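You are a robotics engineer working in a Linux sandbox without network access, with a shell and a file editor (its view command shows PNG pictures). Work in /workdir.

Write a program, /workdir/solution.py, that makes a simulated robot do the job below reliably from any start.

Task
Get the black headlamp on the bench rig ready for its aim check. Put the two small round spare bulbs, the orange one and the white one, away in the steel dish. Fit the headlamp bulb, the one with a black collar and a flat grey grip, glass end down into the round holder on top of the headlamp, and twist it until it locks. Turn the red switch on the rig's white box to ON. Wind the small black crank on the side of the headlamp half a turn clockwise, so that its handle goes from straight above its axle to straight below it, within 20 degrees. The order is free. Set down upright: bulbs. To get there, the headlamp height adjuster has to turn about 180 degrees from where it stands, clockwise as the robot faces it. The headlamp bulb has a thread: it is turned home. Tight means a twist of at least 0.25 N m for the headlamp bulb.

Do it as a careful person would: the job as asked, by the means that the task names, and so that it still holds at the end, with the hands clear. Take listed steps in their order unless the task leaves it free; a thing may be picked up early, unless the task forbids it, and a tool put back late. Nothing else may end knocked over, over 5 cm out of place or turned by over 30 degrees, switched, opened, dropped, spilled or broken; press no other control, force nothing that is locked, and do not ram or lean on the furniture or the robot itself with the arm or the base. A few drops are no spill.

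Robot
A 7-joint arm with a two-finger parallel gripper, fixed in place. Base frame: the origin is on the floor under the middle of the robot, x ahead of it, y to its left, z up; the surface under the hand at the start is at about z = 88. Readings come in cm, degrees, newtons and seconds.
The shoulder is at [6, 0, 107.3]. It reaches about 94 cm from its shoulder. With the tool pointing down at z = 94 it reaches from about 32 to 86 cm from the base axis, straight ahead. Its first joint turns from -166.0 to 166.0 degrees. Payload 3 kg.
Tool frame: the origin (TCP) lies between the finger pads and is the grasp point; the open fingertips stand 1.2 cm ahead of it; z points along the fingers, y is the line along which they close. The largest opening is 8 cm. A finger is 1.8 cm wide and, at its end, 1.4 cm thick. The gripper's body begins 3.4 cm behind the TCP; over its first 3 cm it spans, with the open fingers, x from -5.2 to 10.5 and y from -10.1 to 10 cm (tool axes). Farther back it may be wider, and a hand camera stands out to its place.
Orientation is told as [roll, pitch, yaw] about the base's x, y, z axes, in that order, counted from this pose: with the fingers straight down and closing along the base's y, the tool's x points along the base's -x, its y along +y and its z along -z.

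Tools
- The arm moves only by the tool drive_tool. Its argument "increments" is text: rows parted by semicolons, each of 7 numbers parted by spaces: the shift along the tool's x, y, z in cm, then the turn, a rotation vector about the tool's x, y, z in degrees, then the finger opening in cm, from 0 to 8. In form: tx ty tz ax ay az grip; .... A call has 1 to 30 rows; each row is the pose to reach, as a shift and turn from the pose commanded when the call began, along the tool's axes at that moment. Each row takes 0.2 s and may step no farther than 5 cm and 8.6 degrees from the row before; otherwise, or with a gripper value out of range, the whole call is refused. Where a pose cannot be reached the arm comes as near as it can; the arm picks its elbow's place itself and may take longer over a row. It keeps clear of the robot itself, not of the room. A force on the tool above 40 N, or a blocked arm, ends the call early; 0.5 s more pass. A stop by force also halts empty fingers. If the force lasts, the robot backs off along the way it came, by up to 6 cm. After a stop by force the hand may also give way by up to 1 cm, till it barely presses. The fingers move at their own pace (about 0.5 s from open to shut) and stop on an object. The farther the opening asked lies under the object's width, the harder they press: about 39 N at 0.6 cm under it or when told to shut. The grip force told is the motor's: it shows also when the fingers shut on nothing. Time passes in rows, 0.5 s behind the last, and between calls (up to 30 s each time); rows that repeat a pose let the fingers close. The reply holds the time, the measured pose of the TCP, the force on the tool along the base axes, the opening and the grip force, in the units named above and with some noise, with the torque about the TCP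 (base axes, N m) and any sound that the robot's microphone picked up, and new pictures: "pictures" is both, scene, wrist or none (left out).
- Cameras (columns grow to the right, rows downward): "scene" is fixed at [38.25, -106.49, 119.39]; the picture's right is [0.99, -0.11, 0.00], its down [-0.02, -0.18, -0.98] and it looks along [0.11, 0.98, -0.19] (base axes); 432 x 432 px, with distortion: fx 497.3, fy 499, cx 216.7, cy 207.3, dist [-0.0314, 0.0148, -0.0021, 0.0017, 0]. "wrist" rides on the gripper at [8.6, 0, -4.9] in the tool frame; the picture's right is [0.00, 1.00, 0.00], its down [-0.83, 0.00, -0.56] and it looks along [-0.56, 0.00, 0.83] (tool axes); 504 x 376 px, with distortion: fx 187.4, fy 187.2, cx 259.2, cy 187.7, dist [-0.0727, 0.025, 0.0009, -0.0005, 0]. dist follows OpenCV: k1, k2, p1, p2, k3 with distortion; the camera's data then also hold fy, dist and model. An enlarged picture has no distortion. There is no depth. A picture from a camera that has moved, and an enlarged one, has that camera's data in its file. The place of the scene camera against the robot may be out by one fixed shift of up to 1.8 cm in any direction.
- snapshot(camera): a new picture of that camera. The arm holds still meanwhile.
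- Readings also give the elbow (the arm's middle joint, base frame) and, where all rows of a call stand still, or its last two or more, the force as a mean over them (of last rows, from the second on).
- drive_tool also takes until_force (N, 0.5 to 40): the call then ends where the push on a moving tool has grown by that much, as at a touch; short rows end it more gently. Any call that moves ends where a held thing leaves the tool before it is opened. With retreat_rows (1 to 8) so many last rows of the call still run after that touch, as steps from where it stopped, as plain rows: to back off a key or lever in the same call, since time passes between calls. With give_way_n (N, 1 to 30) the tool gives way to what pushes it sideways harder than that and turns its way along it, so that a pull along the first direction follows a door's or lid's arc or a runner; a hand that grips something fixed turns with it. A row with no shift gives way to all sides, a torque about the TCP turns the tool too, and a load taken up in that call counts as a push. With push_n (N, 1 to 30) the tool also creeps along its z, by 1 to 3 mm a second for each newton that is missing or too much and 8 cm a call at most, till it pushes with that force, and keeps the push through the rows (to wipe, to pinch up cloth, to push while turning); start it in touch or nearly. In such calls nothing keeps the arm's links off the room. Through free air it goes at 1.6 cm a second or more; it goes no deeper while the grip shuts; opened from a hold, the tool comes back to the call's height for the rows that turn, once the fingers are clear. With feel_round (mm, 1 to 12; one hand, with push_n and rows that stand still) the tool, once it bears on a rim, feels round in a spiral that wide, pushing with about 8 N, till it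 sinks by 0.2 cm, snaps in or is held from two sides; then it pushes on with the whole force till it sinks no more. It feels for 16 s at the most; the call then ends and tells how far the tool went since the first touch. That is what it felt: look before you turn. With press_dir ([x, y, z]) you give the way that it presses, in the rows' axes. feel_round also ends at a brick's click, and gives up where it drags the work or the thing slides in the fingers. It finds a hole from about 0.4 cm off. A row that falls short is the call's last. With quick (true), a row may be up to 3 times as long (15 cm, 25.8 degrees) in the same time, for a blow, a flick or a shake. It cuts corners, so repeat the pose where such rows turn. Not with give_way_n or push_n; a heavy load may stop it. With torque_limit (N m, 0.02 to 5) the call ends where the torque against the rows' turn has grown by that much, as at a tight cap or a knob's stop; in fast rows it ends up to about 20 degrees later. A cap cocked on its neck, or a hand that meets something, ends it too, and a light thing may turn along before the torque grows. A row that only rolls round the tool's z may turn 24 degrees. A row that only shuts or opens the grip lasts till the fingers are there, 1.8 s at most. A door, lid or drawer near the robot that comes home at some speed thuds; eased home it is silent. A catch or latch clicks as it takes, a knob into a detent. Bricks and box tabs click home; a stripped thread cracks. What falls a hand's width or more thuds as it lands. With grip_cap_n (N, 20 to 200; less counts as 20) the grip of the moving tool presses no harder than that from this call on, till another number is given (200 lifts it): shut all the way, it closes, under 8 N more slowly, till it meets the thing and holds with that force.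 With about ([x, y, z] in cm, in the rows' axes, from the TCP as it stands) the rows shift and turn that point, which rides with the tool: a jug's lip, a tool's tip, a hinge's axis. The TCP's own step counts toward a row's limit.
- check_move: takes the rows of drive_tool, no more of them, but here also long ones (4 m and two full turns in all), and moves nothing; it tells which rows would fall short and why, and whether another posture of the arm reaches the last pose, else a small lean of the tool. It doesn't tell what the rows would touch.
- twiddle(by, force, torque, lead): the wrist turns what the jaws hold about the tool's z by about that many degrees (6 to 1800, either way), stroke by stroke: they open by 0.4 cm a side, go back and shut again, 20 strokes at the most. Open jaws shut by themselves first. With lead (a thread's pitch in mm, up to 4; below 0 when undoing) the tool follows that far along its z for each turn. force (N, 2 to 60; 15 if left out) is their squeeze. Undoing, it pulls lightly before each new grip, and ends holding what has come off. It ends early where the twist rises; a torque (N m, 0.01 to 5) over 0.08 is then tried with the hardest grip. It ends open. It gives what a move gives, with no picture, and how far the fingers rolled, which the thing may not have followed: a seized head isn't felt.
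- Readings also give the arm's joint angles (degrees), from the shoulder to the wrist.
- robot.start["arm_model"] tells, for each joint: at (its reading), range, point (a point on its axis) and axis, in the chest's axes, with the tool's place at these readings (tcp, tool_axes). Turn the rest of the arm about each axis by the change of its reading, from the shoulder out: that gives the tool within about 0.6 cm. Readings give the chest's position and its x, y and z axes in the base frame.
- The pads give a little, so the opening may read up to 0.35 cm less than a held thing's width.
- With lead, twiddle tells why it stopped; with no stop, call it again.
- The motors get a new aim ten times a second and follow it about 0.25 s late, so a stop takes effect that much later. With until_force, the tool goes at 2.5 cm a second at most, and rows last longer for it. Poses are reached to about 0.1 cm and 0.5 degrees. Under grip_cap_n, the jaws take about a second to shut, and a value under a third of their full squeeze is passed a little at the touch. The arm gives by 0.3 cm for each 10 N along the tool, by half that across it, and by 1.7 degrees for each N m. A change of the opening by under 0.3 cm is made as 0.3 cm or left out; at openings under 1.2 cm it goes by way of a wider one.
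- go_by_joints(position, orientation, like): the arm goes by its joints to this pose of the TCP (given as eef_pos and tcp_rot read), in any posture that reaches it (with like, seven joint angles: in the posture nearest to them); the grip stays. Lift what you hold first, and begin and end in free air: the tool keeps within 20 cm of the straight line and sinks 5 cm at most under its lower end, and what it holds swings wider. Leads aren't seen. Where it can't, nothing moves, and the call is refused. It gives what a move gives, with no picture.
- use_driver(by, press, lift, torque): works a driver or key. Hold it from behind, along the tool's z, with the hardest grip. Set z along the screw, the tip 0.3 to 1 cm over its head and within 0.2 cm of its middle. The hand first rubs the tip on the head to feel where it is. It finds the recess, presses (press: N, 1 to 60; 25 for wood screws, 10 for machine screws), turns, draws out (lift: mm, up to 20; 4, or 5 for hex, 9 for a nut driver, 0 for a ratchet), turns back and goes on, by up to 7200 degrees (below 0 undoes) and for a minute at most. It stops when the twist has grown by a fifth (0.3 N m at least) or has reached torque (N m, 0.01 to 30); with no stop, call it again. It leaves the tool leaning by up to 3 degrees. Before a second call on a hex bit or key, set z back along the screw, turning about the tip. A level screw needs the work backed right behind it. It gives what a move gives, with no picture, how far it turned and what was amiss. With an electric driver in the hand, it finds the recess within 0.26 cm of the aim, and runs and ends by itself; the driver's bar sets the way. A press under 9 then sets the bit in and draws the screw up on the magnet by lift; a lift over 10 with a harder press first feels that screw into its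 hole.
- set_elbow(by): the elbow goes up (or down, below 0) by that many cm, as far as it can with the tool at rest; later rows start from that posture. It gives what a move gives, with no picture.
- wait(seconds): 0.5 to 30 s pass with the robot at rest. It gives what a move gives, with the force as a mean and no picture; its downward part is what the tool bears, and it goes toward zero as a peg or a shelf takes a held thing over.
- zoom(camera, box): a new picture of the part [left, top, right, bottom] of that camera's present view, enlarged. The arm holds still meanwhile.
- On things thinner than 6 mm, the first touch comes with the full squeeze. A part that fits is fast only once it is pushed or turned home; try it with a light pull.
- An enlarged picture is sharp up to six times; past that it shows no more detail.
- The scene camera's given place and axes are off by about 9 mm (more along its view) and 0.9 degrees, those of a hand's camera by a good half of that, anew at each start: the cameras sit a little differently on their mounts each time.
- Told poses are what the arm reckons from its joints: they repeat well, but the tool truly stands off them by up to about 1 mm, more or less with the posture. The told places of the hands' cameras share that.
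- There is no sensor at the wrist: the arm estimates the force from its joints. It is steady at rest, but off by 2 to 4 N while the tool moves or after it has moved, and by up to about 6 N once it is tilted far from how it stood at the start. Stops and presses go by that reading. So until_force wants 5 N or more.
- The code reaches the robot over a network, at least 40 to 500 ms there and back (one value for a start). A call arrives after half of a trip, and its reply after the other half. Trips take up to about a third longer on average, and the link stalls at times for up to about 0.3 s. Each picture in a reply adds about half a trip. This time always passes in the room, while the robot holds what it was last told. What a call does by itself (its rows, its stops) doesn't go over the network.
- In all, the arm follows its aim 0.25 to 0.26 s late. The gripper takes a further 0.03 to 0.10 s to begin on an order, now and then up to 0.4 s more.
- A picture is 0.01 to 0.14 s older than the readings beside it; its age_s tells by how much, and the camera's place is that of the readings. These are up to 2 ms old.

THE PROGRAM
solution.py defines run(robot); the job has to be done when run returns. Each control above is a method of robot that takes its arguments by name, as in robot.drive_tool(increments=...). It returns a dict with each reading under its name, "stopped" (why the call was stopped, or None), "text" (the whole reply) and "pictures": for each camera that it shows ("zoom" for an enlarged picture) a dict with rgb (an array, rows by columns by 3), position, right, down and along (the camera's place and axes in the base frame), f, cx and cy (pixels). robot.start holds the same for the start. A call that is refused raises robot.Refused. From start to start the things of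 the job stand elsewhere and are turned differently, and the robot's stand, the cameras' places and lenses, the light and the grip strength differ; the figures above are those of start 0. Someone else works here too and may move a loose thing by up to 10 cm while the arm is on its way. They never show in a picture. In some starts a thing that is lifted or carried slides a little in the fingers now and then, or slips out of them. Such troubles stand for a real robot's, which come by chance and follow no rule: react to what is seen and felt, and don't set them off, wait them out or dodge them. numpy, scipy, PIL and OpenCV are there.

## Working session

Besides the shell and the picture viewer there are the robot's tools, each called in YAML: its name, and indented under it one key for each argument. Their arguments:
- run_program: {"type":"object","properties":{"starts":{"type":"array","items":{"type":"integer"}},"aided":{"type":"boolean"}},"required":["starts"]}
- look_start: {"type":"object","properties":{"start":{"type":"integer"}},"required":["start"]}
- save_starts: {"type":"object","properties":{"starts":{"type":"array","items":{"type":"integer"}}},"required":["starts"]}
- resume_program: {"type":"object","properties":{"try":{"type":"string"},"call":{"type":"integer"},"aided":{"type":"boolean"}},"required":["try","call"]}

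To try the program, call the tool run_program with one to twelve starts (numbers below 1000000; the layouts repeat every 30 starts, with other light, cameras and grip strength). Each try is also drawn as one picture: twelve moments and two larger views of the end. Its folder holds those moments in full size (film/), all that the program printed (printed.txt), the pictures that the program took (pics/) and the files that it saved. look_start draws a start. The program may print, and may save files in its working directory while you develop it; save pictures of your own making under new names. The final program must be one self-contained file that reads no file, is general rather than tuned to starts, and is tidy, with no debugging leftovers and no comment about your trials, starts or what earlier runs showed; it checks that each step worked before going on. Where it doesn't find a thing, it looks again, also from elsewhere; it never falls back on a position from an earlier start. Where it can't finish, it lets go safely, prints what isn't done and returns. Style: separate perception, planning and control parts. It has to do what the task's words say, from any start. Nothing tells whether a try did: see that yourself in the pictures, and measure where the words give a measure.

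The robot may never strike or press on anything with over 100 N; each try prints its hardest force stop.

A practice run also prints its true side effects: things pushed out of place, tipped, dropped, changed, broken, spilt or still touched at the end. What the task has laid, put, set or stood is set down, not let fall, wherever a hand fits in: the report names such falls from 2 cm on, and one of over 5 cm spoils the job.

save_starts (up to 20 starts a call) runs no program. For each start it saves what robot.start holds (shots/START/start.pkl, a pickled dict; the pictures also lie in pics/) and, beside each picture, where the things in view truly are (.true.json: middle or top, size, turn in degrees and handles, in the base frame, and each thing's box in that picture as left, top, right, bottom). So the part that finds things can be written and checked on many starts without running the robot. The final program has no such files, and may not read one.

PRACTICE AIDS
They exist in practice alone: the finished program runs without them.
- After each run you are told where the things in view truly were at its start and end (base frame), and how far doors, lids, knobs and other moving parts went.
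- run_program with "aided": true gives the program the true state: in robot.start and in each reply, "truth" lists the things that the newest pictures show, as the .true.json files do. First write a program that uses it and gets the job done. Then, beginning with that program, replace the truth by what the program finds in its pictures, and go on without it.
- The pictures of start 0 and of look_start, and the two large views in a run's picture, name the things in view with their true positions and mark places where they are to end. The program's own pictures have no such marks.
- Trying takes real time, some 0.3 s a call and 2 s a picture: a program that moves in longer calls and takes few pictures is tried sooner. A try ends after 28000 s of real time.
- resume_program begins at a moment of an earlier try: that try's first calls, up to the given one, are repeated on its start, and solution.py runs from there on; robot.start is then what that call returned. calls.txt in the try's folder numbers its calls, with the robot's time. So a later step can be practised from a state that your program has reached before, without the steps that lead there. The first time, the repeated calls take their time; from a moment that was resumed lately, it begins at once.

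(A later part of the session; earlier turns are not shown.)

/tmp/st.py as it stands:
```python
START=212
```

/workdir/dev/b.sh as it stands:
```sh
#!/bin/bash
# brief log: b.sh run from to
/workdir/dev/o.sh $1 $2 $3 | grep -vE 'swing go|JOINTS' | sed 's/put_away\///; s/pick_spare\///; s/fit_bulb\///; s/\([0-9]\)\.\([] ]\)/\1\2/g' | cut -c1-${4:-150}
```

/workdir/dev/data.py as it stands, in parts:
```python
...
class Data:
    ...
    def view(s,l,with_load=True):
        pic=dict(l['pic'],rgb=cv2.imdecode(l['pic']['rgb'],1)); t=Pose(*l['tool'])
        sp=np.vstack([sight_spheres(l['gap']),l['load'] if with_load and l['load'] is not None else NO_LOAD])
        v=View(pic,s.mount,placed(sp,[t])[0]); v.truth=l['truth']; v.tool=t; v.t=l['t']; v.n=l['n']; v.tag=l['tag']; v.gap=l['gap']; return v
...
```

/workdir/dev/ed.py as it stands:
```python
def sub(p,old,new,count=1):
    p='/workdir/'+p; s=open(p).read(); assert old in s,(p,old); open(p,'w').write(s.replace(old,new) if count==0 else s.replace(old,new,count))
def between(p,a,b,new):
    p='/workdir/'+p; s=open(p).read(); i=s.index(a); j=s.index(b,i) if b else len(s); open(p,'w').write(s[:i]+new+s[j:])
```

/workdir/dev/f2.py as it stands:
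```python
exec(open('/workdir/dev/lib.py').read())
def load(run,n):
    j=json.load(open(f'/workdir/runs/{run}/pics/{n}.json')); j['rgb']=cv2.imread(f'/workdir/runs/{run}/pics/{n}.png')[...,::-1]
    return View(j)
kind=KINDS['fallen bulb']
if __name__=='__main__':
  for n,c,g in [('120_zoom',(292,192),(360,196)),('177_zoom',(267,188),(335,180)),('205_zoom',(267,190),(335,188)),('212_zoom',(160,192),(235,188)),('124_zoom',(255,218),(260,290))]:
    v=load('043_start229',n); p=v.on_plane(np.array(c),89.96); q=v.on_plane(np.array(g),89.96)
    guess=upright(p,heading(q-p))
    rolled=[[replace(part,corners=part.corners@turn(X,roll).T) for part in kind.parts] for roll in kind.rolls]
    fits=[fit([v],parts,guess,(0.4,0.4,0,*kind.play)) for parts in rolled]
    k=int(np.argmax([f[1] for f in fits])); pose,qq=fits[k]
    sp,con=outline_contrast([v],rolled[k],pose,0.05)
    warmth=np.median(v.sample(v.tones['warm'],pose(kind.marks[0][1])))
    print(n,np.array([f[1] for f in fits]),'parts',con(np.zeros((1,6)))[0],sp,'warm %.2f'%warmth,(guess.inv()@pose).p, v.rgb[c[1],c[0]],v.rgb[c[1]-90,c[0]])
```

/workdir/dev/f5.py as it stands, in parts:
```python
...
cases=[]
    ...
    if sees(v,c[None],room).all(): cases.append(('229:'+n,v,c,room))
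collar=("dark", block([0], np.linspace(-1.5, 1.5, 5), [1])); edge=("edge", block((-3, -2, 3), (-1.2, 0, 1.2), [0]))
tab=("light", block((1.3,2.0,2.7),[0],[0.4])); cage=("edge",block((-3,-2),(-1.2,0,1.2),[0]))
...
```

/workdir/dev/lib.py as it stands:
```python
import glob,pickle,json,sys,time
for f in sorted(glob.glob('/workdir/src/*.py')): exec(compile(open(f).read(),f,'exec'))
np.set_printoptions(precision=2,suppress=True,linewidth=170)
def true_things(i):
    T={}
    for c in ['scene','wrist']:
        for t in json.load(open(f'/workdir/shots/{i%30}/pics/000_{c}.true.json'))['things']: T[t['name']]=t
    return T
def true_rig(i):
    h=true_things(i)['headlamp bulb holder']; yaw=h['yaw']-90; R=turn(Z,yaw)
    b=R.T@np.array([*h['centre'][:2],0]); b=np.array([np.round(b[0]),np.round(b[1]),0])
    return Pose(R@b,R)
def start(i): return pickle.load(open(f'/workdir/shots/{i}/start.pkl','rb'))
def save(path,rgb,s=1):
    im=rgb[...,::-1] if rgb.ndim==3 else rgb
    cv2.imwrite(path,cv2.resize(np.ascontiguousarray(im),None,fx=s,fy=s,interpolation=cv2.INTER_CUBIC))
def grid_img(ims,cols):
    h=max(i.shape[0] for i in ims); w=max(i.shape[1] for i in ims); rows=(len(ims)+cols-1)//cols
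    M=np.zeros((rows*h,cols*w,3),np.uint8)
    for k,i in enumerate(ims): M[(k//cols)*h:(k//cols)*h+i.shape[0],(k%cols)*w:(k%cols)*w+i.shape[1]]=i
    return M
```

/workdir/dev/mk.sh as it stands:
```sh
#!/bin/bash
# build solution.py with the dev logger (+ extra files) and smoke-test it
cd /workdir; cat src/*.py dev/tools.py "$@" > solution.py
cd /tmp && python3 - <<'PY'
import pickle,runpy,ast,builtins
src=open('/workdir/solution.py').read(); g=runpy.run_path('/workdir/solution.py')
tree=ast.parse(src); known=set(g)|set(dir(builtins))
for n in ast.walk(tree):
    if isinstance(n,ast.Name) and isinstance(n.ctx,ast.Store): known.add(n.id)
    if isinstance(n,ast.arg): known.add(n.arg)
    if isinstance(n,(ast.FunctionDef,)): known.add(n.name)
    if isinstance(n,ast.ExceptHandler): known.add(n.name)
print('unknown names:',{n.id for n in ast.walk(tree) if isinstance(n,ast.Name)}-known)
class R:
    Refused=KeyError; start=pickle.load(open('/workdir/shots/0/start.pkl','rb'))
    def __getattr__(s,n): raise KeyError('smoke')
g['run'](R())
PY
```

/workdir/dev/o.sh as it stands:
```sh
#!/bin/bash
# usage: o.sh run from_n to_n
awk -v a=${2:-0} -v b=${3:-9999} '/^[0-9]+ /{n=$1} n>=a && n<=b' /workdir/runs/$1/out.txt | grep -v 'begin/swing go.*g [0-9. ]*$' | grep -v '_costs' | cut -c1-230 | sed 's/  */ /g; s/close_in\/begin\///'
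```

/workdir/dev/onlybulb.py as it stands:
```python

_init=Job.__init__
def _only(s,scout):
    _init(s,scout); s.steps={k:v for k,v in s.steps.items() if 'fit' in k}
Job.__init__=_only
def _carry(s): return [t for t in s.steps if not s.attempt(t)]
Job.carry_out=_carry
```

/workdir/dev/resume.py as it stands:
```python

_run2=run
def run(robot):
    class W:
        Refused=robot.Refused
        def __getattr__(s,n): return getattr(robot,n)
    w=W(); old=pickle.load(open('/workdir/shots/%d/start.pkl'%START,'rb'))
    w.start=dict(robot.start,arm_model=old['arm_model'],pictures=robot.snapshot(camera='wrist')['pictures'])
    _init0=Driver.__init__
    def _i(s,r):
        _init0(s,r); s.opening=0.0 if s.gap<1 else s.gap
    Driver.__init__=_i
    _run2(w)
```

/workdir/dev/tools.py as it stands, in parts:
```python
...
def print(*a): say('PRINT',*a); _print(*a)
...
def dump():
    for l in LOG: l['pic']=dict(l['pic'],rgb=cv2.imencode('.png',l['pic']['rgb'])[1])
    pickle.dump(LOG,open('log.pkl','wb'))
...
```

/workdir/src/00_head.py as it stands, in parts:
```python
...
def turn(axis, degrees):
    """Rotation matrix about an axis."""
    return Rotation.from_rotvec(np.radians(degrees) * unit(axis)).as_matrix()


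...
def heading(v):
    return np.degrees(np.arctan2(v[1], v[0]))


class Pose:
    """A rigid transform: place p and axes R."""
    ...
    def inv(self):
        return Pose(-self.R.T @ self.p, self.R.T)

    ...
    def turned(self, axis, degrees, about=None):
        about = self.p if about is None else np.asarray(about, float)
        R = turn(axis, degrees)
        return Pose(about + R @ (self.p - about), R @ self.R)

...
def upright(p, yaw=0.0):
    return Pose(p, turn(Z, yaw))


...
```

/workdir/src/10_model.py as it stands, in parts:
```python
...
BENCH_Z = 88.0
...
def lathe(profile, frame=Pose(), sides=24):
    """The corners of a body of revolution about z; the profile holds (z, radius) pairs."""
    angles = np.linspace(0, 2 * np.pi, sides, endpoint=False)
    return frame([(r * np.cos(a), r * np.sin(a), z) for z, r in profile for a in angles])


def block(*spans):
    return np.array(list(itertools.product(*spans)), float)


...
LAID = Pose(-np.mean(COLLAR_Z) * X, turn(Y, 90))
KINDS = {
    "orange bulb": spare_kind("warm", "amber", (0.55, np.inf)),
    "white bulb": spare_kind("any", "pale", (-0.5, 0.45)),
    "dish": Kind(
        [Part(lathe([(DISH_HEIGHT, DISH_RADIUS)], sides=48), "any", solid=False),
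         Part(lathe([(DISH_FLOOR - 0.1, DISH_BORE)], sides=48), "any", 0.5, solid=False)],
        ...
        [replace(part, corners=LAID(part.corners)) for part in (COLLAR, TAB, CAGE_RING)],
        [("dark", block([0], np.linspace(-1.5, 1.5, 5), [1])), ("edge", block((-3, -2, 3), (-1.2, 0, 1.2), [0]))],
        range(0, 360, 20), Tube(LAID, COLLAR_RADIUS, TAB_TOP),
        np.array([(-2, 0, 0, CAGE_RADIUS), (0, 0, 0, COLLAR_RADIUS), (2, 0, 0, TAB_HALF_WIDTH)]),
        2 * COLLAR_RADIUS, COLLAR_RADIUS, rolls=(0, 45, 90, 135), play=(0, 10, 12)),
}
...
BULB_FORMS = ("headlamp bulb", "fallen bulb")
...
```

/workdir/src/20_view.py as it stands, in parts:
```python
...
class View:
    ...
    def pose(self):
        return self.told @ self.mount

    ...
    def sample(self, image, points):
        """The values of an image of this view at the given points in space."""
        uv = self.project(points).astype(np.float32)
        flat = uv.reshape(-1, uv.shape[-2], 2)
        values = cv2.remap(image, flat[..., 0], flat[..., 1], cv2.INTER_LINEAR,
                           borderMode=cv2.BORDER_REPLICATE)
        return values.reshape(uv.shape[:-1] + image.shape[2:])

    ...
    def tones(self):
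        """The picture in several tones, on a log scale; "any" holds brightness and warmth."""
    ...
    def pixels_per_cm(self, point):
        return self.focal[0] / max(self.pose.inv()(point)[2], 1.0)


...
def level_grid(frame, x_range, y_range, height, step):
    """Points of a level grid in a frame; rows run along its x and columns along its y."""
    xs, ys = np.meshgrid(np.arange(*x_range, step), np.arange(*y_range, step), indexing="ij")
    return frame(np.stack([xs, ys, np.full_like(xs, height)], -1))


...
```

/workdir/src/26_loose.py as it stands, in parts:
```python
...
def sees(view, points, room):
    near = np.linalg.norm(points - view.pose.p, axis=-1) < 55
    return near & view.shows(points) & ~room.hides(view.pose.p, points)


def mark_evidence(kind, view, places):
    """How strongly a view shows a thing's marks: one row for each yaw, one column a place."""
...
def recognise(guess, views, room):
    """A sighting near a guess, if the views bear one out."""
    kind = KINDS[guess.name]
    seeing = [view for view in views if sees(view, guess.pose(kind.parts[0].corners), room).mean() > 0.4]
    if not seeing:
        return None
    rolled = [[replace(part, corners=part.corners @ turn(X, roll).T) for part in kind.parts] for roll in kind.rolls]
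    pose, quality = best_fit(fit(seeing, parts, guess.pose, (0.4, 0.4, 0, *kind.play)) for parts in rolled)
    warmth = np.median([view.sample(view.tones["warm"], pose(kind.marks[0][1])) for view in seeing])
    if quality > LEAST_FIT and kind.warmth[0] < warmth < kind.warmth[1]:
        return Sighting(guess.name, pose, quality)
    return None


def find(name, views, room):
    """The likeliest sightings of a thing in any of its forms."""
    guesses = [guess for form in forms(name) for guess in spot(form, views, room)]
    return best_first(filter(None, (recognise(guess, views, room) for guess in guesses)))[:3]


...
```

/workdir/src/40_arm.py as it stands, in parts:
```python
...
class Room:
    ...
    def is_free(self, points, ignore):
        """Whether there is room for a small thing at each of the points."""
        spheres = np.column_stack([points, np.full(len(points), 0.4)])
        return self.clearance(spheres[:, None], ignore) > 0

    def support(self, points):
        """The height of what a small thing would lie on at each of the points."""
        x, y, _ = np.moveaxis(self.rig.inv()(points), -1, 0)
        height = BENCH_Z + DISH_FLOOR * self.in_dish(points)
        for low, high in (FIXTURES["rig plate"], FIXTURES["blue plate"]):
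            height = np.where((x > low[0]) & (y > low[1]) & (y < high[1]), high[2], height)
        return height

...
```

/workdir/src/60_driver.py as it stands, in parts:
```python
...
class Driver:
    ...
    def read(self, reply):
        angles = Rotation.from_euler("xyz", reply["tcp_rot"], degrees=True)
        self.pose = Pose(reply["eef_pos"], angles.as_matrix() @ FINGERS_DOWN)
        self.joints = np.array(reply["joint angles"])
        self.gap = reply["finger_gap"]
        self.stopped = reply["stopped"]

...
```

```bash
cd /workdir && cat > dev/f6.py <<'EOF'
exec(open('/workdir/dev/f5.py').read().split('collar=(')[0])
G={'collar':("dark", block([0], np.linspace(-1.5, 1.5, 5), [1])),
 'collar2':("dark", np.array([(0,1.75*np.sin(a),1.75*np.cos(a)) for a in np.radians((-75,-50,-25,25,50,75))])),
 'ends':("dark", block([0],(-1.5,-1.1,1.1,1.5),[0.6])),
 'edge':("edge", block((-3, -2, 3), (-1.2, 0, 1.2), [0])),
 'tab':("light", block((1.3,2.0,2.7),[0],[0.4])),
 'tab0':("light", block((1.6,2.2,2.8),[0],[0])),
 'tabcool':("cool", block((1.3,2.0,2.7),[0],[0.4])),
 'tabpale':("pale", block((1.3,2.0,2.7),[0],[0.4])),
 'cage':("edge",block((-3,-2),(-1.2,0,1.2),[0])),
 'ring':("edge",np.array([(-3,1.25*np.sin(a),1.25*np.cos(a)) for a in np.radians(np.arange(0,360,45))])),
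 'tabedge':("edge",block((1.2,2.0,3.0),(-0.7,0.7),[0.3])),
 'colledge':("edge",block((-0.6,0.6),(-1.4,0,1.4),[1.2])),
 'flank':("light",block((-1.2,1.2),(-1.7,1.7),[0.5])),
 'beyond':("light",block((0,),(-2.6,2.6),[0])),
}
data=[]
for name,v,c,room in cases:
    eyes=room.rig.inv()(v.pose.p)[1]
    places=level_grid(room.rig,(-49,-3),(eyes-25,eyes+25),BENCH_Z,0.5).reshape(-1,3); places[:,2]=room.support(places)+kind.rest_height
    places=places[room.is_free(places+0.5*Z,BULB_FORMS)]; places=places[sees(v,places+0.4*Z,room)]
    d=np.linalg.norm((places-c)[:,:2],axis=1)
    if d.min()>0.6: print('skip',name); continue
    E={}
    for k,g in G.items():
        E[k]=(mark_evidence(replace(kind,marks=[g]),v,places)/1.3).astype(np.float16)
    data.append((name,places[:,:2].astype(np.float32),d,E))
pickle.dump(data,open('/tmp/f6.pkl','wb')); print(len(data))
EOF
timeout 570 python3 dev/f6.py; cat > dev/f7.py <<'EOF'
import pickle,itertools,numpy as np,sys
data=pickle.load(open('/tmp/f6.pkl','rb'))
for n,p,d,E in data:
    for k in E: E[k]=E[k].astype(np.float32)
def ranks(keys):
    R=[]
    for n,p,d,E in data:
        g=np.array([E[k] for k in keys]); e=(g.min(0)+0.3*g.mean(0)).max(0); r=99
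        for i in range(12):
            j=e.argmax()
            if d[j]<1.3: r=i; break
            e=np.where(np.linalg.norm(p-p[j],axis=1)<2.5,-9,e)
        R.append(r)
    return np.array(R)
names=list(data[0][3]); cur=[]; seen={}
def ev(keys):
    keys=tuple(sorted(keys))
    if keys not in seen: R=ranks(keys); seen[keys]=((1/(1+R/2)).sum(),(R<1).sum(),(R<3).sum(),(R<6).sum(),(R<12).sum())
    return seen[keys]
print('old',ev(['collar','edge']))
beam=[('collar',),('collar2',),('ends',),('colledge',)]
for size in (2,3,4,5):
    c={tuple(sorted({*b,k})) for b in beam for k in names if k not in b}
    beam=sorted(c,key=lambda k:-ev(k)[0])[:4]
    for b in beam: print(b,np.round(ev(b),1),flush=True)
print([ (n,r) for (n,*_),r in zip(data,ranks(beam[0])) if r>2])
EOF
timeout 400 python3 dev/f7.py
```

```text
skip 022_start22:66
skip 022_start22:77
skip 229:146
52
old (np.float64(29.232140356892824), np.int64(21), np.int64(30), np.int64(35), np.int64(40))
('edge', 'ends') [34.1 26.  33.  41.  45. ]
('collar2', 'edge') [31.6 24.  31.  37.  44. ]
('colledge', 'edge') [30.9 22.  31.  39.  45. ]
('ends', 'tabedge') [30.4 21.  31.  37.  42. ]
('colledge', 'edge', 'ends') [39.4 31.  41.  46.  48. ]
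('ends', 'ring', 'tabedge') [38.3 29.  41.  45.  46. ]
('collar2', 'colledge', 'edge') [36.1 25.  40.  45.  47. ]
('colledge', 'edge', 'tab0') [36. 23. 39. 46. 48.]
('colledge', 'ends', 'ring', 'tabedge') [43. 39. 44. 46. 46.]
('colledge', 'edge', 'ends', 'tabedge') [42.4 36.  45.  47.  47. ]
('ends', 'ring', 'tab0', 'tabedge') [41.5 37.  42.  43.  47. ]
('ends', 'ring', 'tabedge', 'tabpale') [41.2 36.  41.  45.  47. ]
('colledge', 'ends', 'ring', 'tabedge', 'tabpale') [44.5 42.  45.  47.  47. ]
('colledge', 'ends', 'ring', 'tab', 'tabedge') [43.7 41.  44.  47.  47. ]
('colledge', 'ends', 'ring', 'tab0', 'tabedge') [43.4 39.  45.  46.  46. ]
('collar2', 'colledge', 'edge', 'ends', 'tabedge') [43.1 37.  45.  47.  47. ]
[('022_start19:158', np.int64(99)), ('022_start19:172', np.int64(99)), ('022_start19:177', np.int64(99)), ('022_start19:212', np.int64(99)), ('022_start19:240', np.int64(99)), ('025_start62:364', np.int64(5)), ('032_start73:56', np.int64(3))]
```

```bash
cd /workdir && python3 - <<'EOF'
exec(open('/workdir/dev/ed.py').read())
sub('src/10_model.py','''        [("dark", block([0], np.linspace(-1.5, 1.5, 5), [1])), ("edge", block((-3, -2, 3), (-1.2, 0, 1.2), [0]))],
''','''        [("dark", block([0], (-1.5, -1.1, 1.1, 1.5), [0.6])), ("edge", block((-0.6, 0.6), (-1.4, 0, 1.4), [1.2])),
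         ("pale", block((1.3, 2.0, 2.7), [0], [0.4])), ("edge", block((1.2, 2.0, 3.0), (-0.7, 0.7), [0.3])),
         ("edge", lathe([(0.15, 1.25)], LAID, 8))],
''')
sub('src/10_model.py','rolls=(0, 45, 90, 135), play=(0, 10, 12))','rolls=(0, 45, 90, 135), play=(20, 10, 12))')
sub('src/26_loose.py','''    warmth = np.median([view.sample(view.tones["warm"], pose(kind.marks[0][1])) for view in seeing])
''','''    pose = pose.turned(pose.R[:, 0], heading(pose.R[2, 1:]) - 90)
    warmth = np.median([view.sample(view.tones["warm"], pose(kind.marks[0][1])) for view in seeing])
''')
sub('src/26_loose.py','''    """A sighting near a guess, if the views bear one out."""''','''    """A sighting near a guess, if the views bear one out; its y axis is made level."""''')
EOF
python3 - <<'EOF'
exec(open('/workdir/dev/lib.py').read())
for r in (-25,0,17):
    pose=upright([1,2,3],40)@Pose(R=turn(Y,10))@Pose(R=turn(X,r))
    p=pose.turned(pose.R[:, 0], heading(pose.R[2, 1:]) - 90); print(p.R[2],p.R[:,0]-pose.R[:,0])
print(KINDS['fallen bulb'].marks[-1][1])
EOF
cat > dev/f8.py <<'EOF'
exec(open('/workdir/dev/f5.py').read().split('collar=(')[0])
ok=0; part=int(sys.argv[1])
for name,v,c,room in cases[part::2]:
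    S=find('headlamp bulb',[v],room); d=[np.linalg.norm((s.pose.p-c)[:2]) for s in S]
    r=next((i for i,(x,s) in enumerate(zip(d,S)) if x<1.0 and s.name=='fallen bulb'),9); ok+=r==0
    if r: print(name,'%.0f'%v.pixels_per_cm(c),r,[(s.name[0],round(float(s.quality),2),round(float(x),1)) for s,x in zip(S,d)],flush=True)
print(ok,len(cases[part::2]))
EOF
(timeout 540 python3 dev/f8.py 0 > /tmp/a.txt 2>&1 & timeout 540 python3 dev/f8.py 1 > /tmp/b.txt 2>&1; wait); cat /tmp/a.txt /tmp/b.txt
```

```text
[-0.17 -0.    0.98] [0. 0. 0.]
[-0.17  0.    0.98] [0. 0. 0.]
[-0.17 -0.    0.98] [0. 0. 0.]
[[-2.99  0.   -1.25]
 [-2.99  0.88 -0.88]
 [-2.99  1.25 -0.  ]
 [-2.99  0.88  0.88]
 [-2.99  0.    1.25]
 [-2.99 -0.88  0.88]
 [-2.99 -1.25  0.  ]
 [-2.99 -0.88 -0.88]]
022_start19:172 12 9 [('f', 0.44, 28.9), ('f', 0.39, 28.2), ('f', 0.36, 11.2)]
022_start19:212 10 9 [('h', 0.37, 25.1), ('f', 0.36, 12.3), ('f', 0.35, 21.4)]
022_start22:66 6 9 [('f', 0.5, 55.4), ('f', 0.47, 55.4), ('f', 0.41, 20.3)]
025_start62:324 11 9 [('f', 0.4, 22.7), ('h', 0.39, 24.7), ('h', 0.39, 23.7)]
025_start62:364 11 1 [('f', 0.49, 22.1), ('f', 0.39, 0.3), ('h', 0.38, 20.3)]
229:146 4 9 [('f', 0.34, 34.7)]
22 28
022_start19:158 12 9 [('f', 0.34, 12.6)]
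022_start19:177 12 9 []
022_start19:240 7 9 []
022_start22:77 6 9 [('f', 0.52, 52.4), ('f', 0.47, 48.5), ('f', 0.46, 66.4)]
23 27
```

```bash
cd /workdir && awk '$1>=84 && $1<=122' runs/043_start229/calls.txt | tr '\n' ';'; echo "START=229" > /tmp/st.py; dev/mk.sh dev/onlybulb.py /tmp/st.py 2>&1 | tail -3; cat dev/resume.py >> solution.py
```

```text
84 170.2 s drive_tool;85 173.2 s go_by_joints;86 175.1 s go_by_joints;87 181.9 s drive_tool;88 183.0 s drive_tool;89 184.3 s drive_tool;90 185.8 s drive_tool;91 188.3 s drive_tool;92 189.7 s go_by_joints;93 191.9 s go_by_joints;94 194.0 s go_by_joints;95 194.3 s snapshot;96 196.9 s zoom;97 197.9 s zoom;98 199.9 s go_by_joints;99 201.5 s go_by_joints;100 201.9 s zoom;101 202.8 s snapshot;102 205.5 s zoom;103 206.1 s zoom;104 207.1 s zoom;105 208.7 s drive_tool;106 212.7 s drive_tool;107 214.7 s drive_tool;108 216.4 s drive_tool;109 217.7 s drive_tool;110 219.5 s go_by_joints;111 221.1 s go_by_joints;112 221.5 s snapshot;113 223.9 s zoom;114 225.6 s go_by_joints;115 227.1 s go_by_joints;116 227.5 s snapshot;117 229.6 s go_by_joints;118 231.6 s go_by_joints;119 232.0 s snapshot;120 234.0 s go_by_joints;121 234.3 s snapshot;122 236.9 s go_by_joints;unknown names: set()
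Nothing is done: drive_tool was refused ('smoke').
```

save_starts:
  starts: [229]

```text
shots/229: start.pkl, pics/000_scene.true.json, pics/000_wrist.true.json
```

resume_program:
  try: "043_start229"
  call: 111
  aided: true

```text
start 229: the program ran to its end; ended at 449 s after 117 calls; force stops 0; side effects: none; picture: runs/045_start229/film.png
truly, at the start (base frame, cm): indicator bulb middle [13.1, 35.6, 89.2], turned -59.0 degrees; steel parts dish middle [58.4, 4.0, 90.1], turned -179.0 degrees; brake light bulb middle [12.7, 52.5, 89.2], turned 86.0 degrees; headlamp bulb holder middle [61.5, 47.4, 106.4], turned 135.0 degrees; headlamp rig switch middle [74.7, 12.5, 96.0], turned to 0.0 degrees (shut 0.0, open 90.0); headlamp height adjuster middle [50.6, 35.1, 101.3], turned to -0.0 degrees (shut 0.0, open 360.0); headlamp bulb middle [42.4, 21.2, 91.1], turned -45.0 degrees
truly, at the end (base frame, cm): indicator bulb middle [13.1, 35.6, 89.2], turned -59.0 degrees; steel parts dish middle [58.4, 4.0, 90.1], turned -179.0 degrees; brake light bulb middle [12.7, 52.5, 89.2], turned 86.0 degrees; headlamp bulb holder middle [61.5, 47.4, 106.4], turned 135.0 degrees; headlamp rig switch middle [74.7, 12.5, 96.0], turned to 0.0 degrees (shut 0.0, open 90.0); headlamp height adjuster middle [50.6, 35.1, 101.3], turned to -0.0 degrees (shut 0.0, open 360.0); headlamp bulb middle [61.5, 47.4, 108.4], turned 5.0 degrees; headlamp reflector middle [66.2, 38.8, 99.0], turned to -0.0 degrees (shut 0.0, open 360.0); alternator load dial middle [29.8, 50.3, 97.0], turned to 0.0 degrees (shut 0.0, open 120.0); belt tension knob middle [23.1, 57.1, 106.0], turned to -0.0 degrees (shut 0.0, open 90.0); alternator rig switch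 middle [23.1, 57.1, 97.0], turned to 0.0 degrees (shut 0.0, open 90.0)
truly, parts that move: headlamp rig switch turns from 0 (shut) to 90 (open) degrees: 0 at the start, 0 to 0 on the way, 0 at the end; headlamp height adjuster turns from 0 (shut) to 360 (open) degrees: -0 at the start, -0 to -0 on the way, -0 at the end; belt tension knob turns from 0 (shut) to 90 (open) degrees: -0 at the start, -0 to -0 on the way, -0 at the end; alternator load dial turns from 0 (shut) to 120 (open) degrees: 0 at the start, 0 to 0 on the way, 0 at the end; alternator rig switch turns from 0 (shut) to 90 (open) degrees: 0 at the start, 0 to 0 on the way, 0 at the end; headlamp reflector turns from 0 (shut) to 360 (open) degrees: -0 at the start, -0 to -0 on the way, -0 at the end; battery load tester load 10 s button slides from 0 (shut) to 6 (open) mm: -0 at the start, -0 to -0 on the way, -0 at the end; pulley drawer slides from 0 (shut) to 400 (open) mm: 0 at the start, 0 to 0 on the way, 0 at the end
The headlamp is ready for its aim check.
tilts {'o': 0, 'w': 0, 'd': 0, 'h': 0}
```

```bash
cd /workdir && dev/b.sh 045_start229 1 400 170 | grep -E "NOTE|PRINT|plan|HELD|RIG" | head -24; python3 dev/final.py && cp solution.py dev/good_046.py && grep -c "truth\|pickle\|open(" solution.py; grep -n "truth\|pickle\|open(" solution.py
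```

```text
 RIG err [-0.15 -0.39 0 ] -0.47
 RIG err [ 0.05 -0.29 0 ] 0.34
 RIG err [0.04 0.01 0 ] -0.40
 NOTE orange bulb [-43.07 24.24 89.22] -101 err [0.2 0.04 0 ] 3 tilt 0 q ['o0.64']
 NOTE white bulb [-30.28 38.76 89.22] 42 err [0.04 0.02 0 ] 0 tilt 0 q ['w0.63', 'w0.49', 'w0.46']
 NOTE dish [-32.56 -28.59 88 ] -45 err [-0.04 -0.19 -0 ] -1 tilt 0 q ['d0.51', 'd0.50']
 NOTE headlamp bulb [-33.78 5.61 90.08] 92 FALLEN err [-0.05 -0.02 0.08] pitch -1 tilt 90 q ['f0.50', 'h0.44', 'f0.43']
 plan ['close_in', 'begin'] c0.5 cl1.2
 NOTE fallen bulb [-33.73 5.58 90.08] 92 FALLEN err [ 0 -0.01 0.08] pitch 0 tilt 90 q ['f0.58']
 plan ['lay_aside', 'begin'] c1.9 cl0.8
 NOTE headlamp bulb None None q []
 NOTE headlamp bulb [-32.99 0.23 88 ] 64 err [-0.11 -0.07 0 ] 5 tilt 0 q ['h0.57']
 NOTE headlamp bulb [-32.96 0.3 88 ] 60 err [-0.04 -0.06 0 ] 1 tilt 0 q ['h0.52']
 plan ['close_in', 'begin'] c0.7 cl2.0
 NOTE headlamp bulb [-33.02 0.33 88 ] 61 err [-0.04 0.01 0 ] 2 tilt 0 q ['h0.61']
 plan ['line_up_bulb', 'begin'] c0.0 cl1.5
 HELD [-0.01 0 0.01] [ 0 -0.11 -0 ] true-seen [-0.01 -0 -0.04] tilt 0
PRINT The headlamp is ready for its aim check.
unused: ['run']
unknown: set()
1952 lines; long: []
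Nothing is done: drive_tool was refused ('smoke').
1
989:        shut = next((link for link in itertools.pairwise(path) if not is_open(*sorted(link))), None)
```

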